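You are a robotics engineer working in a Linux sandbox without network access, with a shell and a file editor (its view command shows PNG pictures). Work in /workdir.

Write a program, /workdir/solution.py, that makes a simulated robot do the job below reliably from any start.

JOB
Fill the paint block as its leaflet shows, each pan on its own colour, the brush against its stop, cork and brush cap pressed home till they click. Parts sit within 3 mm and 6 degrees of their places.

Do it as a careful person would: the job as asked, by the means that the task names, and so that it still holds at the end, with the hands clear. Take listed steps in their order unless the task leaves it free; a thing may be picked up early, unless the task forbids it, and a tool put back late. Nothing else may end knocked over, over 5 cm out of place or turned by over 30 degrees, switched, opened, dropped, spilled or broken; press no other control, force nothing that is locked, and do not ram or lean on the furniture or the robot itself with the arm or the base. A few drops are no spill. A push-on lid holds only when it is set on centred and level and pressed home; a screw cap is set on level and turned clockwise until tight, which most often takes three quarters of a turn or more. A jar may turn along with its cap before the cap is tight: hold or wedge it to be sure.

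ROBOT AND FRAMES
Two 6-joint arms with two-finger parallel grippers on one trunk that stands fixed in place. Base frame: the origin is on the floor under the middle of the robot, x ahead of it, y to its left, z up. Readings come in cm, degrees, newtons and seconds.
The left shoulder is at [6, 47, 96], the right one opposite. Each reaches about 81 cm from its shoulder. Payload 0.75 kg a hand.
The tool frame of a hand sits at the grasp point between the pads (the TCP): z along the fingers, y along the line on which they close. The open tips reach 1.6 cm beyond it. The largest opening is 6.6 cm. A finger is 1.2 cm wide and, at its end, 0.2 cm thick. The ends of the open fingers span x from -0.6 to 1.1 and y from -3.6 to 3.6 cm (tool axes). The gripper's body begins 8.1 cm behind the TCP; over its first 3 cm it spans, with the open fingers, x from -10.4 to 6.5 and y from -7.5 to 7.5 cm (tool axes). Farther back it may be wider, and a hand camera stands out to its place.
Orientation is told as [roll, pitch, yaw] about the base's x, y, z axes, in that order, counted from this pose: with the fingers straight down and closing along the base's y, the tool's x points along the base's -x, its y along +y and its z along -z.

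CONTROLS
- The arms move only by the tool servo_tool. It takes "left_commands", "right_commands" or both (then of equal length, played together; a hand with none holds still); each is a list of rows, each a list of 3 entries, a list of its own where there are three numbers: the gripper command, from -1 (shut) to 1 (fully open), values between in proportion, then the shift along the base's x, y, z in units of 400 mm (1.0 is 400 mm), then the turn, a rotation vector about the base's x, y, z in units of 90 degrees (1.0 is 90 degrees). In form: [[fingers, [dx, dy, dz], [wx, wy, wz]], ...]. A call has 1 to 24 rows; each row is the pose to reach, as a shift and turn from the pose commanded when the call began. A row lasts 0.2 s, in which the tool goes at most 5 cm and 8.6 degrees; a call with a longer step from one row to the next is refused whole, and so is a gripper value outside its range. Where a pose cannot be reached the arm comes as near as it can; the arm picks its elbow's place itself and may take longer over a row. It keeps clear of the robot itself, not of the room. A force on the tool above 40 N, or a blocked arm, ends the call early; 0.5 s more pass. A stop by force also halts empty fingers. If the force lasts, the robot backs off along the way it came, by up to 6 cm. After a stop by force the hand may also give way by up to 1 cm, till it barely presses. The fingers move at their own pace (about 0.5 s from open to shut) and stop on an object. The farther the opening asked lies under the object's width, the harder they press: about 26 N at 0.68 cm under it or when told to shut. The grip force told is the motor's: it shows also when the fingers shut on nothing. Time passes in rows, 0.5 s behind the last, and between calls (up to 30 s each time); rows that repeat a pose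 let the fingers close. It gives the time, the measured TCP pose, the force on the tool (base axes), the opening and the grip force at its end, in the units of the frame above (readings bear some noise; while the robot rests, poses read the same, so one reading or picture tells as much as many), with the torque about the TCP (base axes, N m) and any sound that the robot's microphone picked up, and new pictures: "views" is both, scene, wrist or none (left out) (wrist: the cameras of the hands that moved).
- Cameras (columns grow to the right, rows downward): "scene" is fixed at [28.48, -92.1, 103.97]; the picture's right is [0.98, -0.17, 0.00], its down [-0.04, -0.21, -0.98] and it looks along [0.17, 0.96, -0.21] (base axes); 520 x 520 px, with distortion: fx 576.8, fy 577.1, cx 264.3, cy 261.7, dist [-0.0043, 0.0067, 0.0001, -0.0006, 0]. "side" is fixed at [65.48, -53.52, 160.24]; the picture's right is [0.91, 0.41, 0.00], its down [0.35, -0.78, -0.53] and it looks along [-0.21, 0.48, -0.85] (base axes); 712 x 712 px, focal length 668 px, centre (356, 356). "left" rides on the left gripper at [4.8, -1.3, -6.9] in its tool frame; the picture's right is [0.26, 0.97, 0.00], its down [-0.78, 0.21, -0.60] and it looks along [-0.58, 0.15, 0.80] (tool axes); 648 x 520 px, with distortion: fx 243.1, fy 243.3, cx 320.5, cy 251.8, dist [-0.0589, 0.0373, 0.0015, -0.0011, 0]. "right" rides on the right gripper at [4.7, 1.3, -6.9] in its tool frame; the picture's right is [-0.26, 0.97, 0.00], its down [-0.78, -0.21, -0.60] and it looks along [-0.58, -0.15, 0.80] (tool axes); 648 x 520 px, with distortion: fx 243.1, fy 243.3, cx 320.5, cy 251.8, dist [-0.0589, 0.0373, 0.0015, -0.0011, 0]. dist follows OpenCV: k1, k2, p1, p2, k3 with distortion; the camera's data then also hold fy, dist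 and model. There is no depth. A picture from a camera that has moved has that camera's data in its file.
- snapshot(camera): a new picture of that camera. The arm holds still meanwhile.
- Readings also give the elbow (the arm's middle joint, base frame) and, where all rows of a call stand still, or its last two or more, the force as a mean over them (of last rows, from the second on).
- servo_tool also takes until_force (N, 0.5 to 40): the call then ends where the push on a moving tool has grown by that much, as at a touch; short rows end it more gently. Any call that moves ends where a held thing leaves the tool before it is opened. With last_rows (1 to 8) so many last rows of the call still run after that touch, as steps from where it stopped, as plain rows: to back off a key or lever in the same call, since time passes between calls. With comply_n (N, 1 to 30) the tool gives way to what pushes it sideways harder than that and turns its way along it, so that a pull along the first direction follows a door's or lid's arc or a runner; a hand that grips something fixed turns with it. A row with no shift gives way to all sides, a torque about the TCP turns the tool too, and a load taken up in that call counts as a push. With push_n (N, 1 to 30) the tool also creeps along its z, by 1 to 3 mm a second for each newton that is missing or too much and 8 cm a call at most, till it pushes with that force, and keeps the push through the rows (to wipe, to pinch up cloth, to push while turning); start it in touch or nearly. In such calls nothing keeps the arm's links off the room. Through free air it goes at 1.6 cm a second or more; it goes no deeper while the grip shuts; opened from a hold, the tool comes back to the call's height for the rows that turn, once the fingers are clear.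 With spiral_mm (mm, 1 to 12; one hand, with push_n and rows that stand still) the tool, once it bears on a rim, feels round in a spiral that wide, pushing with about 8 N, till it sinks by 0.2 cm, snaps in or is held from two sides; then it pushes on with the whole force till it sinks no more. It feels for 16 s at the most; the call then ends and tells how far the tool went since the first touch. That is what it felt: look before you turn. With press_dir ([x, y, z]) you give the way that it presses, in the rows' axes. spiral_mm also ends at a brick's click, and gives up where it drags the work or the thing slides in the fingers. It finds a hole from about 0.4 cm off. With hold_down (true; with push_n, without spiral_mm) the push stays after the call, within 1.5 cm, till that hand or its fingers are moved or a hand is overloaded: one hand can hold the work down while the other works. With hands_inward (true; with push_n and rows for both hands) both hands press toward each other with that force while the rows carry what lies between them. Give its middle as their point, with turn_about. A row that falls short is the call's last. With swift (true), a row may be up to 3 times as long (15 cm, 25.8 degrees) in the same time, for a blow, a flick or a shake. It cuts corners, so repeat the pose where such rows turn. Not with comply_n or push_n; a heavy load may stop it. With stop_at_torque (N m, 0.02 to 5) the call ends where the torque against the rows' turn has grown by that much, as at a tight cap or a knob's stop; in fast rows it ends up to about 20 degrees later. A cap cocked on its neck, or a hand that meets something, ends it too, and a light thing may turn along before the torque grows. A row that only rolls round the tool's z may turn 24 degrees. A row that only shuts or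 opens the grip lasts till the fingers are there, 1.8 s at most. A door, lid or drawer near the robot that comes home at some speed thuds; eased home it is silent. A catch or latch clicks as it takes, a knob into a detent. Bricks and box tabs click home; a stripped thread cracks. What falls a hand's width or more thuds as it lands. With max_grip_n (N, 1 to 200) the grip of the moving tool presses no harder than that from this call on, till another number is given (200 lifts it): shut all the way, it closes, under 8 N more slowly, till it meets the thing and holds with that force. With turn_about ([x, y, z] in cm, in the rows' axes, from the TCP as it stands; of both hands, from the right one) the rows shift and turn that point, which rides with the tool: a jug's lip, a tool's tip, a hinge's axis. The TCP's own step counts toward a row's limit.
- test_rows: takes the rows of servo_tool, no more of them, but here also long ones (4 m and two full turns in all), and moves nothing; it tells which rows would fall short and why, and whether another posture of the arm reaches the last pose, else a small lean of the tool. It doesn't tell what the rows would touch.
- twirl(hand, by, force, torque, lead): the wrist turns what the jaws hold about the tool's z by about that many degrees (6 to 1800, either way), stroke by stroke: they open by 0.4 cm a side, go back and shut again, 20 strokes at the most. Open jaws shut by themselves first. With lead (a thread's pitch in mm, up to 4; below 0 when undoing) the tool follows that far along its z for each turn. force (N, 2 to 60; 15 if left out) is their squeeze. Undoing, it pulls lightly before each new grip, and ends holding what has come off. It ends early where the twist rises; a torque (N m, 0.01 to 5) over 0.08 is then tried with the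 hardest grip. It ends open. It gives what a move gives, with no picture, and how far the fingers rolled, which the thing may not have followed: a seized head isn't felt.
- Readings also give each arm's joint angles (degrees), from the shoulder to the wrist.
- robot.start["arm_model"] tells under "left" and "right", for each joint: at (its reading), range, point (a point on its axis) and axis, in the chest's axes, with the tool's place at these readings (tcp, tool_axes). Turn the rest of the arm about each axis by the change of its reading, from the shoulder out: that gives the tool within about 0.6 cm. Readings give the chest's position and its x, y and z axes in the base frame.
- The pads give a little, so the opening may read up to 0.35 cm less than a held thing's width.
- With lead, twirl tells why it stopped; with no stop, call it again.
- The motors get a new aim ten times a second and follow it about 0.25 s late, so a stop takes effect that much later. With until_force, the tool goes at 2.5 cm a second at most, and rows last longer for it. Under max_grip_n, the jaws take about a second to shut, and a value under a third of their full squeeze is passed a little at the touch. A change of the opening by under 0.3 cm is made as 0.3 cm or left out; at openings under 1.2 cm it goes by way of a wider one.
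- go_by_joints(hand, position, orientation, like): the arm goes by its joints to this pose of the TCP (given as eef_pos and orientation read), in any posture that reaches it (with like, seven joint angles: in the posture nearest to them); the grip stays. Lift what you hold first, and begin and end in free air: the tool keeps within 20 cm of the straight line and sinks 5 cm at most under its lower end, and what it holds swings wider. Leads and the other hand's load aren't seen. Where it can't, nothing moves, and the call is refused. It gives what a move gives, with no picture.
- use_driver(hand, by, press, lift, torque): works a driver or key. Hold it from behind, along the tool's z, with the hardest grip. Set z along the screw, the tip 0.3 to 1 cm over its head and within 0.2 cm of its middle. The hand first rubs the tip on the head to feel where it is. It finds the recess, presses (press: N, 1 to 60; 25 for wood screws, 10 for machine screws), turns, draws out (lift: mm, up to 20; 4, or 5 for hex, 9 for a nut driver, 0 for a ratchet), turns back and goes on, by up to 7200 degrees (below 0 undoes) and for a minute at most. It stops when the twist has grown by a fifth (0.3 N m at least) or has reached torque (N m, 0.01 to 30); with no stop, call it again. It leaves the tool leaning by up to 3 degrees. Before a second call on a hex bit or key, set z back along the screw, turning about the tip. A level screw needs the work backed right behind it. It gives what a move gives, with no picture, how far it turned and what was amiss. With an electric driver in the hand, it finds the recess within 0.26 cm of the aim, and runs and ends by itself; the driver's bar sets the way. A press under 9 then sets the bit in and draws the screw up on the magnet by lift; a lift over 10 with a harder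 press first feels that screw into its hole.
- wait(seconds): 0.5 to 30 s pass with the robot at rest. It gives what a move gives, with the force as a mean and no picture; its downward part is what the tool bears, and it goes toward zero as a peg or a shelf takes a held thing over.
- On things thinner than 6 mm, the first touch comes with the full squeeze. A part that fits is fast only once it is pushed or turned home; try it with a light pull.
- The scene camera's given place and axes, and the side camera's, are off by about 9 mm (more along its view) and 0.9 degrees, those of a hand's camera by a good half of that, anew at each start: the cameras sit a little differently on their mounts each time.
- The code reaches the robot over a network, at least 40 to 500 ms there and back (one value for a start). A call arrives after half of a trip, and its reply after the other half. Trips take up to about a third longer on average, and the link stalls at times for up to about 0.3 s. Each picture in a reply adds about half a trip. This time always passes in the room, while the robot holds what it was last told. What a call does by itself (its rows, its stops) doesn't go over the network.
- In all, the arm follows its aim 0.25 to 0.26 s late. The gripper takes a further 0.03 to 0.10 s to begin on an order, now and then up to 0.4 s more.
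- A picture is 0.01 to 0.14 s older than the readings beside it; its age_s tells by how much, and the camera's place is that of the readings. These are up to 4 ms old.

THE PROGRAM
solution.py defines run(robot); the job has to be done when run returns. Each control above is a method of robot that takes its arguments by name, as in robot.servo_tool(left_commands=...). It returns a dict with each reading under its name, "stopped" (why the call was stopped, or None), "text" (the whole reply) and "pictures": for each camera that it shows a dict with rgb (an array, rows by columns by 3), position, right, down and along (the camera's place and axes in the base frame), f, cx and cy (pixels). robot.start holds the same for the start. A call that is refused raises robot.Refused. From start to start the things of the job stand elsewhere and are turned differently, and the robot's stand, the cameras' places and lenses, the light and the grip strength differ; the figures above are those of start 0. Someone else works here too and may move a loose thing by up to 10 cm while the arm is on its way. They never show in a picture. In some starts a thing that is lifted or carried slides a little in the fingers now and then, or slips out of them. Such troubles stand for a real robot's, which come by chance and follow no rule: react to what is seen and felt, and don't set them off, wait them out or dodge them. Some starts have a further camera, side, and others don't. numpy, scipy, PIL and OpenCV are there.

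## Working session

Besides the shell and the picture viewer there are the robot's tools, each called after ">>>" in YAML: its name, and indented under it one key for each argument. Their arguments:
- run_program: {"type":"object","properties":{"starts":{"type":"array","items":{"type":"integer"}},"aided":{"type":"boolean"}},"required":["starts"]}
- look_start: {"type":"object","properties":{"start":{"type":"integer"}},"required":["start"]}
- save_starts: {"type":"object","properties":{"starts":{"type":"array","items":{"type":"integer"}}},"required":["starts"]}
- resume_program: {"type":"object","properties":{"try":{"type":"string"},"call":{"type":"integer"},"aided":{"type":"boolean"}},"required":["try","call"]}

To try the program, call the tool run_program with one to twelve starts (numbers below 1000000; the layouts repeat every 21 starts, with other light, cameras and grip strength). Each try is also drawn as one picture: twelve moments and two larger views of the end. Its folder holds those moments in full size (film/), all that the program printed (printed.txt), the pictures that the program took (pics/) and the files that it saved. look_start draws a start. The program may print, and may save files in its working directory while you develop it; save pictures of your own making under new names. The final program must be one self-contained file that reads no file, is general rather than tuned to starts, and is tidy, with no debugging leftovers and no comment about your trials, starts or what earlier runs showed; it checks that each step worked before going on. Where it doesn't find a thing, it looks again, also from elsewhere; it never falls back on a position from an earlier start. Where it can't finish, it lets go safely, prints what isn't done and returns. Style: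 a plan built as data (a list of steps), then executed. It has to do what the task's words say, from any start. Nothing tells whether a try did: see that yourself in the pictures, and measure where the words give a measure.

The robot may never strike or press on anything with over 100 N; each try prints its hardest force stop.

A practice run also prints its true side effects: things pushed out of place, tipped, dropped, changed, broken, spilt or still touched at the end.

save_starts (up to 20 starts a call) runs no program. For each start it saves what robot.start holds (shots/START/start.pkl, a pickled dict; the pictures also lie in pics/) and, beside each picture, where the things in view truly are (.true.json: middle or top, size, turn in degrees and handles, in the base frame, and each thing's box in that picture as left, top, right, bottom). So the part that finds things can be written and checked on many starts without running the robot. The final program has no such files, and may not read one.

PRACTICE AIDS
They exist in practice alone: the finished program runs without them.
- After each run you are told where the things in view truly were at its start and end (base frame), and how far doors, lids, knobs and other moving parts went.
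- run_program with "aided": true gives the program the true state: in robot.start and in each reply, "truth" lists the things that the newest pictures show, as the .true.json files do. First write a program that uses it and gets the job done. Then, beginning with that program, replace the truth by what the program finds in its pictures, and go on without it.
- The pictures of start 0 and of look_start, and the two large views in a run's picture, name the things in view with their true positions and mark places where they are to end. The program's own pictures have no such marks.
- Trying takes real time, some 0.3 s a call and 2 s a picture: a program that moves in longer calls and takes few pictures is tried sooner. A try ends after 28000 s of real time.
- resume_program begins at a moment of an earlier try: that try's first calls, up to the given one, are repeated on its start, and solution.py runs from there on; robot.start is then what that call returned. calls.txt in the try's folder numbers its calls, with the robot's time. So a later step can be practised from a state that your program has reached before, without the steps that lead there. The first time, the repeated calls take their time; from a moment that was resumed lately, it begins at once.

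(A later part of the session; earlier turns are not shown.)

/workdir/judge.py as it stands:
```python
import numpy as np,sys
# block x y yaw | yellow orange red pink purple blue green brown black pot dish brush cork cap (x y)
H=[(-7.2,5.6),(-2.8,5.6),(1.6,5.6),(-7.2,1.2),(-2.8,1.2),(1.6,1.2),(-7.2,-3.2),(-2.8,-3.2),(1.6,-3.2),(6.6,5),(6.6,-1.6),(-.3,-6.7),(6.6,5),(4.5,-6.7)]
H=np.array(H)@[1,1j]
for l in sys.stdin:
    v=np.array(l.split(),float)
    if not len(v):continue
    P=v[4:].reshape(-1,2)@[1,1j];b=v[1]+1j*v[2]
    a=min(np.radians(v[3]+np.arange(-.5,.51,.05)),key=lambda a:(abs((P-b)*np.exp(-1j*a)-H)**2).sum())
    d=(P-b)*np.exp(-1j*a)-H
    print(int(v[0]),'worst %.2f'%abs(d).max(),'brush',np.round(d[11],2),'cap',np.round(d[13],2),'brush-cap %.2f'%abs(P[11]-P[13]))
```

>>> run_program:
  starts: [176,177,178,179,180,181,182,183,184,185,186,187]

```text
start 176: the program ran to its end; ended at 645 s after 256 calls; force stops 0; side effects: none; picture: runs/042_start176/film.png
truly, at the start (base frame, cm): paint block middle [58.5, -10.2, 75.3], turned -84.0 degrees; yellow paint pan middle [48.1, 16.0, 74.8], turned -96.0 degrees; orange paint pan middle [65.9, 22.9, 74.8], turned 114.0 degrees; red paint pan middle [41.2, 6.1, 74.8], turned -13.0 degrees; pink paint pan middle [64.6, 5.5, 74.8], turned -111.0 degrees; purple paint pan middle [42.5, 24.6, 74.8], turned -145.0 degrees; blue paint pan middle [62.7, 16.0, 74.8], turned -95.0 degrees; green paint pan middle [54.9, 7.1, 74.8], turned 83.0 degrees; brown paint pan middle [40.6, 16.4, 74.8], turned -75.0 degrees; black paint pan middle [57.6, 22.4, 74.8], turned -109.0 degrees; teal water pot middle [57.6, -32.7, 76.1], turned -96.0 degrees; white mixing dish middle [41.5,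 -1.3, 74.9], turned 10.0 degrees; pocket brush middle [45.1, -16.2, 75.2], turned 6.0 degrees; cork stopper middle [64.8, -39.9, 75.1], turned -114.0 degrees; brass brush cap middle [44.5, -30.6, 74.6], turned 0.0 degrees; brush rest middle [45.0, -14.7, 74.6], turned -84.0 degrees
truly, at the end (base frame, cm): paint block middle [45.9, 3.1, 75.3], turned -85.0 degrees; yellow paint pan middle [50.8, 10.8, 75.7], turned -69.0 degrees; orange paint pan middle [51.2, 6.4, 75.7], turned 94.0 degrees; red paint pan middle [51.6, 2.1, 75.7], turned -10.0 degrees; pink paint pan middle [46.5, 10.4, 75.7], turned -109.0 degrees; purple paint pan middle [46.8, 6.0, 75.7], turned -159.0 degrees; blue paint pan middle [47.2, 1.6, 75.7], turned -115.0 degrees; green paint pan middle [42.0, 10.0, 75.7], turned 75.0 degrees; brown paint pan middle [42.4, 5.7, 75.7], turned -83.0 degrees; black paint pan middle [42.8, 1.3, 75.7], turned -126.0 degrees; teal water pot middle [51.4, -3.1, 77.0], turned -69.0 degrees; white mixing dish middle [44.8, -3.6, 75.8], turned 25.0 degrees; pocket brush middle [39.1, 2.8, 76.2], turned 5.0 degrees; cork stopper middle [51.4, -3.1, 79.3], turned -78.0 degrees; brass brush cap middle [39.6, -2.0, 76.2], turned -175.0 degrees; iris leaf quill middle [28.2, 44.3, 75.2], turned 0.0 degrees
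the paint block is filled

start 177: the program ran to its end; ended at 701 s after 242 calls; force stops 0; side effects: none; picture: runs/042_start177/film.png
truly, at the start (base frame, cm): paint block middle [55.3, -6.7, 75.3], turned -84.0 degrees; yellow paint pan middle [45.7, 15.7, 74.8], turned -101.0 degrees; orange paint pan middle [63.1, 20.5, 74.8], turned -41.0 degrees; red paint pan middle [39.5, 7.5, 74.8], turned -23.0 degrees; pink paint pan middle [57.4, 9.5, 74.8], turned 32.0 degrees; purple paint pan middle [39.7, 24.7, 74.8], turned -23.0 degrees; blue paint pan middle [54.3, 17.2, 74.8], turned -139.0 degrees; green paint pan middle [51.4, 10.7, 74.8], turned -115.0 degrees; brown paint pan middle [44.8, 10.4, 74.8], turned 117.0 degrees; black paint pan middle [46.1, 25.8, 74.8], turned -114.0 degrees; teal water pot middle [46.3, -37.0, 76.1], turned 27.0 degrees; white mixing dish middle [40.9, -15.0, 74.9], turned -83.0 degrees; pocket brush middle [42.3, -25.2, 75.2], turned -28.0 degrees; cork stopper middle [57.4, -27.6, 75.1], turned 106.0 degrees; brass brush cap middle [63.7, -25.9, 74.6], turned -136.0 degrees; brush rest middle [43.1, -24.0, 74.6], turned -118.0 degrees
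truly, at the end (base frame, cm): paint block middle [45.6, -4.1, 75.3], turned -86.0 degrees; yellow paint pan middle [50.7, 3.5, 75.7], turned -108.0 degrees; orange paint pan middle [51.0, -0.9, 75.7], turned -63.0 degrees; red paint pan middle [51.3, -5.3, 75.7], turned -43.0 degrees; pink paint pan middle [46.3, 3.2, 75.7], turned 20.0 degrees; purple paint pan middle [46.6, -1.2, 75.7], turned -23.0 degrees; blue paint pan middle [46.9, -5.6, 75.7], turned -161.0 degrees; green paint pan middle [41.9, 2.9, 75.7], turned -119.0 degrees; brown paint pan middle [42.2, -1.5, 75.7], turned 105.0 degrees; black paint pan middle [42.5, -5.9, 75.7], turned -93.0 degrees; teal water pot middle [51.0, -10.4, 77.0], turned 51.0 degrees; white mixing dish middle [44.4, -10.8, 75.8], turned -65.0 degrees; pocket brush middle [38.9, -4.3, 76.2], turned 3.0 degrees; cork stopper middle [51.0, -10.4, 79.3], turned 143.0 degrees; brass brush cap middle [39.2, -9.1, 76.2], turned -177.0 degrees; iris leaf quill middle [28.2, 44.4, 75.2], turned 0.0 degrees
the paint block is filled

start 178: the program ran to its end; ended at 664 s after 255 calls; force stops 0; side effects: none; picture: runs/042_start178/film.png
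truly, at the start (base frame, cm): paint block middle [56.2, -17.0, 75.3], turned -90.0 degrees; yellow paint pan middle [49.1, 1.8, 74.8], turned -93.0 degrees; orange paint pan middle [62.2, 8.1, 74.8], turned -170.0 degrees; red paint pan middle [41.8, -16.4, 74.8], turned -170.0 degrees; pink paint pan middle [62.4, -1.4, 74.8], turned -123.0 degrees; purple paint pan middle [47.8, 15.6, 74.8], turned -140.0 degrees; blue paint pan middle [55.2, 1.6, 74.8], turned -166.0 degrees; green paint pan middle [42.7, -6.2, 74.8], turned 37.0 degrees; brown paint pan middle [44.1, 8.9, 74.8], turned -115.0 degrees; black paint pan middle [56.3, 12.9, 74.8], turned -102.0 degrees; teal water pot middle [52.8, -34.1, 76.1], turned 2.0 degrees; white mixing dish middle [54.3, -42.0, 74.9], turned -128.0 degrees; pocket brush middle [42.2, -26.1, 75.2], turned 16.0 degrees; cork stopper middle [62.8, -32.0, 75.1], turned -25.0 degrees; brass brush cap middle [51.9, -52.3, 74.6], turned 158.0 degrees; brush rest middle [41.9, -24.6, 74.6], turned -74.0 degrees
truly, at the end (base frame, cm): paint block middle [54.6, -16.8, 75.3], turned -91.0 degrees; yellow paint pan middle [60.4, -9.7, 75.7], turned -97.0 degrees; orange paint pan middle [60.3, -14.1, 75.7], turned 166.0 degrees; red paint pan middle [60.2, -18.5, 75.7], turned 178.0 degrees; pink paint pan middle [56.0, -9.6, 75.7], turned -105.0 degrees; purple paint pan middle [55.8, -14.0, 75.7], turned -167.0 degrees; blue paint pan middle [55.7, -18.5, 75.7], turned 180.0 degrees; green paint pan middle [51.6, -9.6, 75.7], turned 28.0 degrees; brown paint pan middle [51.5, -14.0, 75.7], turned -115.0 degrees; black paint pan middle [51.3, -18.3, 75.7], turned -137.0 degrees; teal water pot middle [59.4, -23.5, 77.0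], turned 10.0 degrees; white mixing dish middle [52.8, -23.4, 75.8], turned -78.0 degrees; pocket brush middle [47.9, -16.4, 76.2], turned 179.0 degrees; cork stopper middle [59.4, -23.5, 79.3], turned -18.0 degrees; brass brush cap middle [47.8, -21.2, 76.2], turned -1.0 degrees; iris leaf quill middle [28.2, 34.3, 75.2], turned 0.0 degrees
the paint block is filled

start 179: the program ran to its end; ended at 570 s after 221 calls; force stops 0; side effects: none; picture: runs/042_start179/film.png
truly, at the start (base frame, cm): paint block middle [51.1, -7.2, 75.3], turned 21.0 degrees; yellow paint pan middle [53.6, 16.4, 74.8], turned -119.0 degrees; orange paint pan middle [58.2, 26.7, 74.8], turned -150.0 degrees; red paint pan middle [39.5, 12.3, 74.8], turned 46.0 degrees; pink paint pan middle [59.9, 7.6, 74.8], turned 107.0 degrees; purple paint pan middle [40.2, 26.3, 74.8], turned 133.0 degrees; blue paint pan middle [65.0, 12.4, 74.8], turned 109.0 degrees; green paint pan middle [54.0, 10.1, 74.8], turned -67.0 degrees; brown paint pan middle [48.6, 9.8, 74.8], turned -80.0 degrees; black paint pan middle [41.2, 20.5, 74.8], turned 64.0 degrees; teal water pot middle [61.2, -24.3, 76.1], turned -149.0 degrees; white mixing dish middle [60.4, -40.5, 74.9], turned 69.0 degrees; pocket brush middle [44.4, -26.7, 75.2], turned 20.0 degrees; cork stopper middle [41.8, -43.1, 75.1], turned 150.0 degrees; brass brush cap middle [52.1, -34.3, 74.6], turned -51.0 degrees; brush rest middle [43.9, -25.2, 74.6], turned -70.0 degrees
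truly, at the end (base frame, cm): paint block middle [45.0, -4.0, 75.3], turned -80.0 degrees; yellow paint pan middle [49.3, 4.1, 75.7], turned -131.0 degrees; orange paint pan middle [50.0, -0.2, 75.7], turned -106.0 degrees; red paint pan middle [50.8, -4.6, 75.7], turned 29.0 degrees; pink paint pan middle [44.9, 3.3, 75.7], turned 95.0 degrees; purple paint pan middle [45.7, -1.0, 75.7], turned 164.0 degrees; blue paint pan middle [46.5, -5.4, 75.7], turned 86.0 degrees; green paint pan middle [40.6, 2.6, 75.7], turned -60.0 degrees; brown paint pan middle [41.4, -1.8, 75.7], turned -63.0 degrees; black paint pan middle [42.1, -6.1, 75.7], turned 55.0 degrees; teal water pot middle [51.1, -9.6, 77.0], turned -141.0 degrees; white mixing dish middle [44.5, -10.8, 75.8], turned 135.0 degrees; pocket brush middle [38.3, -4.8, 76.2], turned 10.0 degrees; cork stopper middle [51.1, -9.6, 79.3], turned -176.0 degrees; brass brush cap middle [39.1, -9.6, 76.2], turned 10.0 degrees; iris leaf quill middle [28.2, 44.3, 75.2], turned 0.0 degrees
the paint block is filled

start 180: the program ran to its end; ended at 587 s after 230 calls; force stops 0; side effects: none; picture: runs/042_start180/film.png
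truly, at the start (base frame, cm): paint block middle [56.7, 0.1, 75.3], turned -90.0 degrees; yellow paint pan middle [50.6, 25.8, 74.8], turned -169.0 degrees; orange paint pan middle [57.3, 33.7, 74.8], turned -60.0 degrees; red paint pan middle [41.8, 8.6, 74.8], turned -165.0 degrees; pink paint pan middle [56.2, 17.5, 74.8], turned 133.0 degrees; purple paint pan middle [40.0, 30.4, 74.8], turned 152.0 degrees; blue paint pan middle [60.9, 23.0, 74.8], turned 152.0 degrees; green paint pan middle [47.6, 15.4, 74.8], turned 125.0 degrees; brown paint pan middle [42.7, 21.0, 74.8], turned -148.0 degrees; black paint pan middle [47.0, 32.3, 74.8], turned 158.0 degrees; teal water pot middle [48.1, -32.2, 76.1], turned -158.0 degrees; white mixing dish middle [39.0, -4.0, 74.9], turned 52.0 degrees; pocket brush middle [41.4, -19.8, 75.2], turned -21.0 degrees; cork stopper middle [59.9, -17.7, 75.1], turned 147.0 degrees; brass brush cap middle [50.4, -23.8, 74.6], turned -159.0 degrees; brush rest middle [42.0, -18.4, 74.6], turned -111.0 degrees
truly, at the end (base frame, cm): paint block middle [45.9, 1.8, 75.3], turned -91.0 degrees; yellow paint pan middle [51.6, 8.8, 75.7], turned 176.0 degrees; orange paint pan middle [51.6, 4.4, 75.7], turned -89.0 degrees; red paint pan middle [51.4, 0.1, 75.7], turned -145.0 degrees; pink paint pan middle [47.2, 8.9, 75.7], turned 120.0 degrees; purple paint pan middle [47.1, 4.5, 75.7], turned 131.0 degrees; blue paint pan middle [47.0, 0.1, 75.7], turned 126.0 degrees; green paint pan middle [42.8, 9.1, 75.7], turned 116.0 degrees; brown paint pan middle [42.7, 4.6, 75.7], turned -162.0 degrees; black paint pan middle [42.7, 0.2, 75.7], turned 126.0 degrees; teal water pot middle [50.7, -4.9, 77.0], turned -134.0 degrees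; white mixing dish middle [44.1, -4.8, 75.8], turned 46.0 degrees; pocket brush middle [39.2, 2.2, 76.2], turned -2.0 degrees; cork stopper middle [50.7, -4.9, 79.3], turned 161.0 degrees; brass brush cap middle [39.0, -2.6, 76.2], turned -2.0 degrees; iris leaf quill middle [28.2, 54.4, 75.2], turned 0.0 degrees
the paint block is filled

start 181: the program ran to its end; ended at 603 s after 237 calls; force stops 0; side effects: none; picture: runs/042_start181/film.png
truly, at the start (base frame, cm): paint block middle [56.7, -9.1, 75.3], turned -85.0 degrees; yellow paint pan middle [56.7, 19.9, 74.8], turned -18.0 degrees; orange paint pan middle [64.0, 25.3, 74.8], turned 149.0 degrees; red paint pan middle [44.2, 10.6, 74.8], turned -19.0 degrees; pink paint pan middle [64.4, 12.4, 74.8], turned 113.0 degrees; purple paint pan middle [43.6, 21.2, 74.8], turned 70.0 degrees; blue paint pan middle [44.0, 4.0, 74.8], turned -153.0 degrees; green paint pan middle [52.3, 12.5, 74.8], turned -60.0 degrees; brown paint pan middle [49.5, 7.1, 74.8], turned 88.0 degrees; black paint pan middle [50.4, 21.5, 74.8], turned -114.0 degrees; teal water pot middle [41.2, -14.9, 76.1], turned -54.0 degrees; white mixing dish middle [60.4, -27.6, 74.9], turned -2.0 degrees; pocket brush middle [42.8, -30.1, 75.2], turned 20.0 degrees; cork stopper middle [73.6, -33.4, 75.1], turned -50.0 degrees; brass brush cap middle [53.5, -24.8, 74.6], turned -15.0 degrees; brush rest middle [42.4, -28.7, 74.6], turned -70.0 degrees
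truly, at the end (base frame, cm): paint block middle [45.8, -2.5, 75.3], turned -85.0 degrees; yellow paint pan middle [50.8, 5.1, 75.7], turned -34.0 degrees; orange paint pan middle [51.1, 0.7, 75.7], turned 93.0 degrees; red paint pan middle [51.6, -3.6, 75.7], turned -33.0 degrees; pink paint pan middle [46.4, 4.7, 75.7], turned 96.0 degrees; purple paint pan middle [46.8, 0.4, 75.7], turned 54.0 degrees; blue paint pan middle [47.1, -4.0, 75.7], turned -136.0 degrees; green paint pan middle [42.1, 4.4, 75.7], turned -64.0 degrees; brown paint pan middle [42.5, 0.0, 75.7], turned 88.0 degrees; black paint pan middle [42.8, -4.3, 75.7], turned -139.0 degrees; teal water pot middle [51.3, -8.7, 77.0], turned -57.0 degrees; white mixing dish middle [44.9, -9.2, 75.8], turned 22.0 degrees; pocket brush middle [39.1, -2.8, 76.2], turned 4.0 degrees; cork stopper middle [51.3, -8.7, 79.3], turned -51.0 degrees; brass brush cap middle [39.5, -7.6, 76.2], turned -176.0 degrees; flax quill middle [32.2, 44.3, 75.2], turned 180.0 degrees
the paint block is filled

start 182: the program ran to its end; ended at 631 s after 242 calls; force stops 0; side effects: none; picture: runs/042_start182/film.png
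truly, at the start (base frame, cm): paint block middle [55.7, -4.3, 75.3], turned 177.0 degrees; yellow paint pan middle [54.4, 23.8, 74.8], turned 176.0 degrees; orange paint pan middle [66.9, 29.9, 74.8], turned 163.0 degrees; red paint pan middle [42.8, 9.3, 74.8], turned -153.0 degrees; pink paint pan middle [65.9, 13.4, 74.8], turned -66.0 degrees; purple paint pan middle [43.2, 25.2, 74.8], turned -35.0 degrees; blue paint pan middle [57.1, 18.4, 74.8], turned 159.0 degrees; green paint pan middle [48.9, 10.4, 74.8], turned 164.0 degrees; brown paint pan middle [44.7, 17.8, 74.8], turned -77.0 degrees; black paint pan middle [63.0, 21.0, 74.8], turned 44.0 degrees; teal water pot middle [56.2, -36.4, 76.1], turned 64.0 degrees; white mixing dish middle [37.9, -10.8, 74.9], turned 44.0 degrees; pocket brush middle [56.7, -23.0, 75.2], turned -35.0 degrees; cork stopper middle [40.3, -2.7, 75.1], turned -35.0 degrees; brass brush cap middle [40.9, -21.0, 74.6], turned -171.0 degrees
truly, at the end (base frame, cm): paint block middle [46.3, 1.0, 75.3], turned -103.0 degrees; yellow paint pan middle [53.3, 6.7, 75.7], turned 161.0 degrees; orange paint pan middle [52.3, 2.5, 75.7], turned 125.0 degrees; red paint pan middle [51.3, -1.8, 75.7], turned -154.0 degrees; pink paint pan middle [49.1, 7.7, 75.7], turned -79.0 degrees; purple paint pan middle [48.1, 3.5, 75.7], turned -51.0 degrees; blue paint pan middle [47.0, -0.9, 75.7], turned 140.0 degrees; green paint pan middle [44.8, 8.7, 75.7], turned 171.0 degrees; brown paint pan middle [43.8, 4.4, 75.7], turned -89.0 degrees; black paint pan middle [42.8, 0.1, 75.7], turned 17.0 degrees; teal water pot middle [49.7, -6.6, 77.0], turned 95.0 degrees; white mixing dish middle [43.3, -5.0, 75.8], turned 44.0 degrees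; pocket brush middle [39.8, 2.8, 76.2], turned -13.0 degrees; cork stopper middle [49.7, -6.6, 79.3], turned -44.0 degrees; brass brush cap middle [38.7, -1.9, 76.2], turned 167.0 degrees; flax quill middle [32.2, 49.3, 75.2], turned 180.0 degrees
the paint block is filled

start 183: the program ran to its end; ended at 806 s after 276 calls; force stops 0; side effects: none; picture: runs/042_start183/film.png
truly, at the start (base frame, cm): paint block middle [58.3, -8.7, 75.3], turned -95.0 degrees; yellow paint pan middle [44.9, 3.0, 74.8], turned -64.0 degrees; orange paint pan middle [50.6, 15.7, 74.8], turned 92.0 degrees; red paint pan middle [44.2, 19.0, 74.8], turned 67.0 degrees; pink paint pan middle [64.9, 6.1, 74.8], turned -125.0 degrees; purple paint pan middle [39.3, 12.7, 74.8], turned -171.0 degrees; blue paint pan middle [57.9, 7.3, 74.8], turned -73.0 degrees; green paint pan middle [51.0, 6.7, 74.8], turned -81.0 degrees; brown paint pan middle [55.7, 19.4, 74.8], turned -86.0 degrees; black paint pan middle [61.2, 24.4, 74.8], turned -28.0 degrees; teal water pot middle [59.4, -32.6, 76.1], turned -70.0 degrees; white mixing dish middle [44.4, -3.9, 74.9], turned -54.0 degrees; pocket brush middle [40.1, -24.3, 75.2], turned 11.0 degrees; cork stopper middle [53.1, -24.0, 75.1], turned 105.0 degrees; brass brush cap middle [46.3, -33.2, 74.6], turned -166.0 degrees; brush rest middle [39.9, -22.8, 74.6], turned -79.0 degrees
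truly, at the end (base frame, cm): paint block middle [45.7, 1.9, 75.3], turned -95.0 degrees; yellow paint pan middle [51.9, 8.6, 75.7], turned -54.0 degrees; orange paint pan middle [51.5, 4.3, 75.7], turned 84.0 degrees; red paint pan middle [51.2, -0.1, 75.7], turned 78.0 degrees; pink paint pan middle [47.6, 9.0, 75.7], turned -162.0 degrees; purple paint pan middle [47.2, 4.6, 75.7], turned -171.0 degrees; blue paint pan middle [46.8, 0.3, 75.7], turned -94.0 degrees; green paint pan middle [43.2, 9.4, 75.7], turned -86.0 degrees; brown paint pan middle [42.8, 5.1, 75.7], turned -107.0 degrees; black paint pan middle [42.4, 0.7, 75.7], turned -58.0 degrees; teal water pot middle [50.0, -5.1, 77.0], turned -41.0 degrees; white mixing dish middle [43.5, -4.5, 75.8], turned -41.0 degrees; pocket brush middle [39.1, 2.9, 76.2], turned -6.0 degrees; cork stopper middle [50.0, -5.1, 79.3], turned 123.0 degrees; brass brush cap middle [38.6, -1.9, 76.2], turned 174.0 degrees; flax quill middle [32.2, 44.3, 75.2], turned 180.0 degrees
seat the dish: the dish sits badly in the fingers
the paint block is filled

start 184: the program ran to its end; ended at 705 s after 257 calls; force stops 0; side effects: none; picture: runs/042_start184/film.png
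truly, at the start (base frame, cm): paint block middle [58.9, -15.2, 75.3], turned -91.0 degrees; yellow paint pan middle [48.5, 8.9, 74.8], turned -170.0 degrees; orange paint pan middle [65.0, 15.7, 74.8], turned -21.0 degrees; red paint pan middle [45.7, -3.3, 74.8], turned -52.0 degrees; pink paint pan middle [53.1, 0.8, 74.8], turned -151.0 degrees; purple paint pan middle [42.2, 18.0, 74.8], turned -74.0 degrees; blue paint pan middle [55.0, 9.5, 74.8], turned -161.0 degrees; green paint pan middle [44.4, -9.6, 74.8], turned 39.0 degrees; brown paint pan middle [40.7, 9.3, 74.8], turned 175.0 degrees; black paint pan middle [57.0, 15.6, 74.8], turned 114.0 degrees; teal water pot middle [37.4, -31.5, 76.1], turned 30.0 degrees; white mixing dish middle [37.0, -2.7, 74.9], turned -33.0 degrees; pocket brush middle [44.6, -23.3, 75.2], turned 18.0 degrees; cork stopper middle [51.8, -43.5, 75.1], turned 32.0 degrees; brass brush cap middle [59.9, -37.1, 74.6], turned -167.0 degrees; rake brush paddle middle [37.0, 62.0, 76.4], turned -90.0 degrees
truly, at the end (base frame, cm): paint block middle [46.0, -4.3, 75.3], turned -93.0 degrees; yellow paint pan middle [51.8, 2.6, 75.7], turned -173.0 degrees; orange paint pan middle [51.6, -1.7, 75.7], turned -38.0 degrees; red paint pan middle [51.4, -6.2, 75.7], turned -57.0 degrees; pink paint pan middle [47.5, 2.9, 75.7], turned -147.0 degrees; purple paint pan middle [47.3, -1.5, 75.7], turned -84.0 degrees; blue paint pan middle [47.0, -5.9, 75.7], turned -176.0 degrees; green paint pan middle [43.1, 3.0, 75.7], turned 45.0 degrees; brown paint pan middle [42.9, -1.3, 75.7], turned -170.0 degrees; black paint pan middle [42.7, -5.7, 75.7], turned 91.0 degrees; teal water pot middle [50.6, -11.2, 77.0], turned 43.0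 degrees; white mixing dish middle [44.0, -10.9, 75.8], turned -15.0 degrees; pocket brush middle [39.3, -3.7, 76.2], turned -3.0 degrees; cork stopper middle [50.6, -11.2, 79.3], turned 71.0 degrees; brass brush cap middle [39.0, -8.5, 76.2], turned 177.0 degrees; iris leaf quill middle [28.2, 39.3, 75.2], turned 0.0 degrees
the paint block is filled

start 185: the program ran to its end; ended at 567 s after 219 calls; force stops 0; side effects: none; picture: runs/042_start185/film.png
truly, at the start (base frame, cm): paint block middle [56.7, 0.4, 75.3], turned -86.0 degrees; yellow paint pan middle [51.0, 24.3, 74.8], turned -61.0 degrees; orange paint pan middle [68.2, 32.4, 74.8], turned -68.0 degrees; red paint pan middle [48.7, 18.0, 74.8], turned -23.0 degrees; pink paint pan middle [61.9, 20.7, 74.8], turned -176.0 degrees; purple paint pan middle [45.5, 34.1, 74.8], turned -12.0 degrees; blue paint pan middle [60.0, 26.1, 74.8], turned 22.0 degrees; green paint pan middle [54.3, 18.8, 74.8], turned 164.0 degrees; brown paint pan middle [39.9, 23.0, 74.8], turned -106.0 degrees; black paint pan middle [43.0, 29.0, 74.8], turned -123.0 degrees; teal water pot middle [59.4, -14.8, 76.1], turned 69.0 degrees; white mixing dish middle [42.7, 10.0, 74.9], turned -68.0 degrees; pocket brush middle [40.8, -16.3, 75.2], turned -8.0 degrees; cork stopper middle [71.2, -24.2, 75.1], turned 111.0 degrees; brass brush cap middle [58.6, -26.9, 74.6], turned 103.0 degrees; brush rest middle [41.1, -14.8, 74.6], turned -98.0 degrees
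truly, at the end (base frame, cm): paint block middle [45.4, 4.8, 75.3], turned -86.0 degrees; yellow paint pan middle [50.4, 12.3, 75.7], turned -52.0 degrees; orange paint pan middle [50.8, 7.9, 75.7], turned -96.0 degrees; red paint pan middle [51.0, 3.5, 75.7], turned -22.0 degrees; pink paint pan middle [46.0, 12.1, 75.7], turned 167.0 degrees; purple paint pan middle [46.3, 7.7, 75.7], turned -38.0 degrees; blue paint pan middle [46.6, 3.3, 75.7], turned -3.0 degrees; green paint pan middle [41.6, 11.8, 75.7], turned 149.0 degrees; brown paint pan middle [41.9, 7.4, 75.7], turned -119.0 degrees; black paint pan middle [42.3, 3.0, 75.7], turned -148.0 degrees; teal water pot middle [50.8, -1.5, 77.0], turned 83.0 degrees; white mixing dish middle [44.1, -1.9, 75.8], turned -87.0 degrees; pocket brush middle [38.6, 4.6, 76.2], turned 3.0 degrees; cork stopper middle [50.8, -1.5, 79.3], turned 146.0 degrees; brass brush cap middle [38.9, -0.2, 76.2], turned -177.0 degrees; iris leaf quill middle [28.2, 54.3, 75.2], turned 0.0 degrees
draw the block near: the block has moved
the paint block is filled

start 186: the program ran to its end; ended at 573 s after 237 calls; force stops 0; side effects: none; picture: runs/042_start186/film.png
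truly, at the start (base frame, cm): paint block middle [53.2, 1.8, 75.3], turned 168.0 degrees; yellow paint pan middle [49.1, 24.3, 74.8], turned -76.0 degrees; orange paint pan middle [63.8, 31.0, 74.8], turned 16.0 degrees; red paint pan middle [46.6, 16.6, 74.8], turned 136.0 degrees; pink paint pan middle [66.0, 20.1, 74.8], turned -12.0 degrees; purple paint pan middle [39.9, 33.9, 74.8], turned 114.0 degrees; blue paint pan middle [59.8, 15.7, 74.8], turned 50.0 degrees; green paint pan middle [54.3, 16.4, 74.8], turned -70.0 degrees; brown paint pan middle [41.2, 23.6, 74.8], turned -53.0 degrees; black paint pan middle [50.6, 30.8, 74.8], turned -71.0 degrees; teal water pot middle [36.6, -14.5, 76.1], turned -57.0 degrees; white mixing dish middle [54.3, -33.9, 74.9], turned -172.0 degrees; pocket brush middle [44.5, -18.1, 75.2], turned -2.0 degrees; cork stopper middle [60.2, -26.2, 75.1], turned 72.0 degrees; brass brush cap middle [59.3, -14.3, 74.6], turned 65.0 degrees; brush rest middle [44.6, -16.6, 74.6], turned -92.0 degrees
truly, at the end (base frame, cm): paint block middle [45.6, 2.8, 75.3], turned -100.0 degrees; yellow paint pan middle [52.5, 8.9, 75.7], turned -88.0 degrees; orange paint pan middle [51.7, 4.5, 75.7], turned -12.0 degrees; red paint pan middle [50.9, 0.2, 75.7], turned 105.0 degrees; pink paint pan middle [48.2, 9.6, 75.7], turned -29.0 degrees; purple paint pan middle [47.4, 5.3, 75.7], turned 90.0 degrees; blue paint pan middle [46.6, 1.1, 75.7], turned 32.0 degrees; green paint pan middle [43.8, 10.4, 75.7], turned -92.0 degrees; brown paint pan middle [43.1, 6.1, 75.7], turned -78.0 degrees; black paint pan middle [42.3, 1.8, 75.7], turned -102.0 degrees; teal water pot middle [49.4, -4.6, 77.0], turned -70.0 degrees; white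 mixing dish middle [42.9, -3.3, 75.8], turned -137.0 degrees; pocket brush middle [39.1, 4.3, 76.2], turned -11.0 degrees; cork stopper middle [49.4, -4.6, 79.3], turned 94.0 degrees; brass brush cap middle [38.3, -0.4, 76.2], turned -10.0 degrees; iris leaf quill middle [28.2, 54.3, 75.2], turned 0.0 degrees
the paint block is filled

start 187: the program ran to its end; ended at 535 s after 218 calls; force stops 0; side effects: none; picture: runs/042_start187/film.png
truly, at the start (base frame, cm): paint block middle [51.0, -1.6, 75.3], turned -98.0 degrees; yellow paint pan middle [59.6, 24.1, 74.8], turned -2.0 degrees; orange paint pan middle [49.3, 20.4, 74.8], turned 118.0 degrees; red paint pan middle [42.1, 13.9, 74.8], turned 10.0 degrees; pink paint pan middle [57.9, 14.4, 74.8], turned -93.0 degrees; purple paint pan middle [43.2, 19.8, 74.8], turned 132.0 degrees; blue paint pan middle [54.9, 21.2, 74.8], turned -89.0 degrees; green paint pan middle [51.6, 14.2, 74.8], turned 7.0 degrees; brown paint pan middle [40.0, 27.0, 74.8], turned -21.0 degrees; black paint pan middle [58.8, 30.3, 74.8], turned -40.0 degrees; teal water pot middle [50.0, -39.1, 76.1], turned -60.0 degrees; white mixing dish middle [55.7, -18.4, 74.9], turned 152.0 degrees; pocket brush middle [41.0, -22.5, 75.2], turned 10.0 degrees; cork stopper middle [61.2, -34.0, 75.1], turned 155.0 degrees; brass brush cap middle [53.0, -27.1, 74.6], turned -53.0 degrees; brush rest middle [40.8, -21.0, 74.6], turned -80.0 degrees
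truly, at the end (base frame, cm): paint block middle [45.3, 2.3, 75.3], turned -98.0 degrees; yellow paint pan middle [51.8, 8.7, 75.7], turned -19.0 degrees; orange paint pan middle [51.2, 4.3, 75.7], turned 106.0 degrees; red paint pan middle [50.6, -0.1, 75.7], turned 25.0 degrees; pink paint pan middle [47.4, 9.3, 75.7], turned -114.0 degrees; purple paint pan middle [46.8, 4.9, 75.7], turned 128.0 degrees; blue paint pan middle [46.2, 0.6, 75.7], turned -110.0 degrees; green paint pan middle [43.1, 9.8, 75.7], turned 38.0 degrees; brown paint pan middle [42.5, 5.5, 75.7], turned -40.0 degrees; black paint pan middle [41.9, 1.2, 75.7], turned -95.0 degrees; teal water pot middle [49.4, -4.9, 77.0], turned -37.0 degrees; white mixing dish middle [42.8, -4.0, 75.8], turned -178.0 degrees; pocket brush middle [38.7, 3.5, 76.2], turned -8.0 degrees; cork stopper middle [49.4, -4.9, 79.3], turned -173.0 degrees; brass brush cap middle [38.0, -1.2, 76.2], turned 171.0 degrees; iris leaf quill middle [28.2, 49.3, 75.2], turned 0.0 degrees
the paint block is filled
```

```bash
cd /workdir && python judge.py <<'EOF'
176 45.9 3.1 -85 50.8 10.8 51.2 6.4 51.6 2.1 46.5 10.4 46.8 6.0 47.2 1.6 42.0 10.0 42.4 5.7 42.8 1.3 51.4 -3.1 44.8 -3.6 39.1 2.8 51.4 -3.1 39.6 -2.0
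177 45.6 -4.1 -86 50.7 3.5 51.0 -0.9 51.3 -5.3 46.3 3.2 46.6 -1.2 46.9 -5.6 41.9 2.9 42.2 -1.5 42.5 -5.9 51.0 -10.4 44.4 -10.8 38.9 -4.3 51.0 -10.4 39.2 -9.1
178 54.6 -16.8 -91 60.4 -9.7 60.3 -14.1 60.2 -18.5 56.0 -9.6 55.8 -14.0 55.7 -18.5 51.6 -9.6 51.5 -14.0 51.3 -18.3 59.4 -23.5 52.8 -23.4 47.9 -16.4 59.4 -23.5 47.8 -21.2
179 45.0 -4.0 -80 49.3 4.1 50.0 -0.2 50.8 -4.6 44.9 3.3 45.7 -1.0 46.5 -5.4 40.6 2.6 41.4 -1.8 42.1 -6.1 51.1 -9.6 44.5 -10.8 38.3 -4.8 51.1 -9.6 39.1 -9.6
180 45.9 1.8 -91 51.6 8.8 51.6 4.4 51.4 0.1 47.2 8.9 47.1 4.5 47.0 0.1 42.8 9.1 42.7 4.6 42.7 0.2 50.7 -4.9 44.1 -4.8 39.2 2.2 50.7 -4.9 39.0 -2.6
181 45.8 -2.5 -85 50.8 5.1 51.1 0.7 51.6 -3.6 46.4 4.7 46.8 0.4 47.1 -4.0 42.1 4.4 42.5 0.0 42.8 -4.3 51.3 -8.7 44.9 -9.2 39.1 -2.8 51.3 -8.7 39.5 -7.6
182 46.3 1.0 -103 53.3 6.7 52.3 2.5 51.3 -1.8 49.1 7.7 48.1 3.5 47.0 -0.9 44.8 8.7 43.8 4.4 42.8 0.1 49.7 -6.6 43.3 -5.0 39.8 2.8 49.7 -6.6 38.7 -1.9
183 45.7 1.9 -95 51.9 8.6 51.5 4.3 51.2 -0.1 47.6 9.0 47.2 4.6 46.8 0.3 43.2 9.4 42.8 5.1 42.4 0.7 50.0 -5.1 43.5 -4.5 39.1 2.9 50.0 -5.1 38.6 -1.9
184 46.0 -4.3 -93 51.8 2.6 51.6 -1.7 51.4 -6.2 47.5 2.9 47.3 -1.5 47.0 -5.9 43.1 3.0 42.9 -1.3 42.7 -5.7 50.6 -11.2 44.0 -10.9 39.3 -3.7 50.6 -11.2 39.0 -8.5
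185 45.4 4.8 -86 50.4 12.3 50.8 7.9 51.0 3.5 46.0 12.1 46.3 7.7 46.6 3.3 41.6 11.8 41.9 7.4 42.3 3.0 50.8 -1.5 44.1 -1.9 38.6 4.6 50.8 -1.5 38.9 -0.2
186 45.6 2.8 -100 52.5 8.9 51.7 4.5 50.9 0.2 48.2 9.6 47.4 5.3 46.6 1.1 43.8 10.4 43.1 6.1 42.3 1.8 49.4 -4.6 42.9 -3.3 39.1 4.3 49.4 -4.6 38.3 -0.4
187 45.3 2.3 -98 51.8 8.7 51.2 4.3 50.6 -0.1 47.4 9.3 46.8 4.9 46.2 0.6 43.1 9.8 42.5 5.5 41.9 1.2 49.4 -4.9 42.8 -4.0 38.7 3.5 49.4 -4.9 38.0 -1.2
EOF
cat runs/042_start183/printed.txt runs/042_start185/printed.txt; ls runs/042_start178; grep -ic click runs/042_start*/calls.txt
```

```text
176 worst 0.11 brush (0.01-0.1j) cap (0.04-0.02j) brush-cap 4.83
177 worst 0.06 brush (0.05+0j) cap (0.06-0.02j) brush-cap 4.81
178 worst 0.10 brush (0.05-0.01j) cap (0.05+0j) brush-cap 4.80
179 worst 0.08 brush (-0.07-0.04j) cap (-0-0.08j) brush-cap 4.87
180 worst 0.11 brush (0.05-0.01j) cap (0.05-0.1j) brush-cap 4.80
181 worst 0.15 brush (0.05-0j) cap (0.07+0j) brush-cap 4.82
182 worst 0.13 brush (0.01-0.04j) cap (0.04-0.05j) brush-cap 4.83
183 worst 0.14 brush (-0.08+0.04j) cap (-0.05-0.01j) brush-cap 4.83
184 worst 0.15 brush (0.02-0.02j) cap (0.03-0.09j) brush-cap 4.81
185 worst 0.14 brush (0.05-0.1j) cap (0.06-0.12j) brush-cap 4.81
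186 worst 0.14 brush (0.01+0.04j) cap (-0.02+0.11j) brush-cap 4.77
187 worst 0.09 brush -0j cap (-0.05-0.06j) brush-cap 4.75
seat the dish: the dish sits badly in the fingers
the paint block is filled
draw the block near: the block has moved
the paint block is filled
calls.txt
film
film.png
pics
printed.txt
solution.py
runs/042_start176/calls.txt:0
runs/042_start177/calls.txt:0
runs/042_start178/calls.txt:0
runs/042_start179/calls.txt:0
runs/042_start180/calls.txt:0
runs/042_start181/calls.txt:0
runs/042_start182/calls.txt:0
runs/042_start183/calls.txt:0
runs/042_start184/calls.txt:0
runs/042_start185/calls.txt:0
runs/042_start186/calls.txt:0
runs/042_start187/calls.txt:0
```

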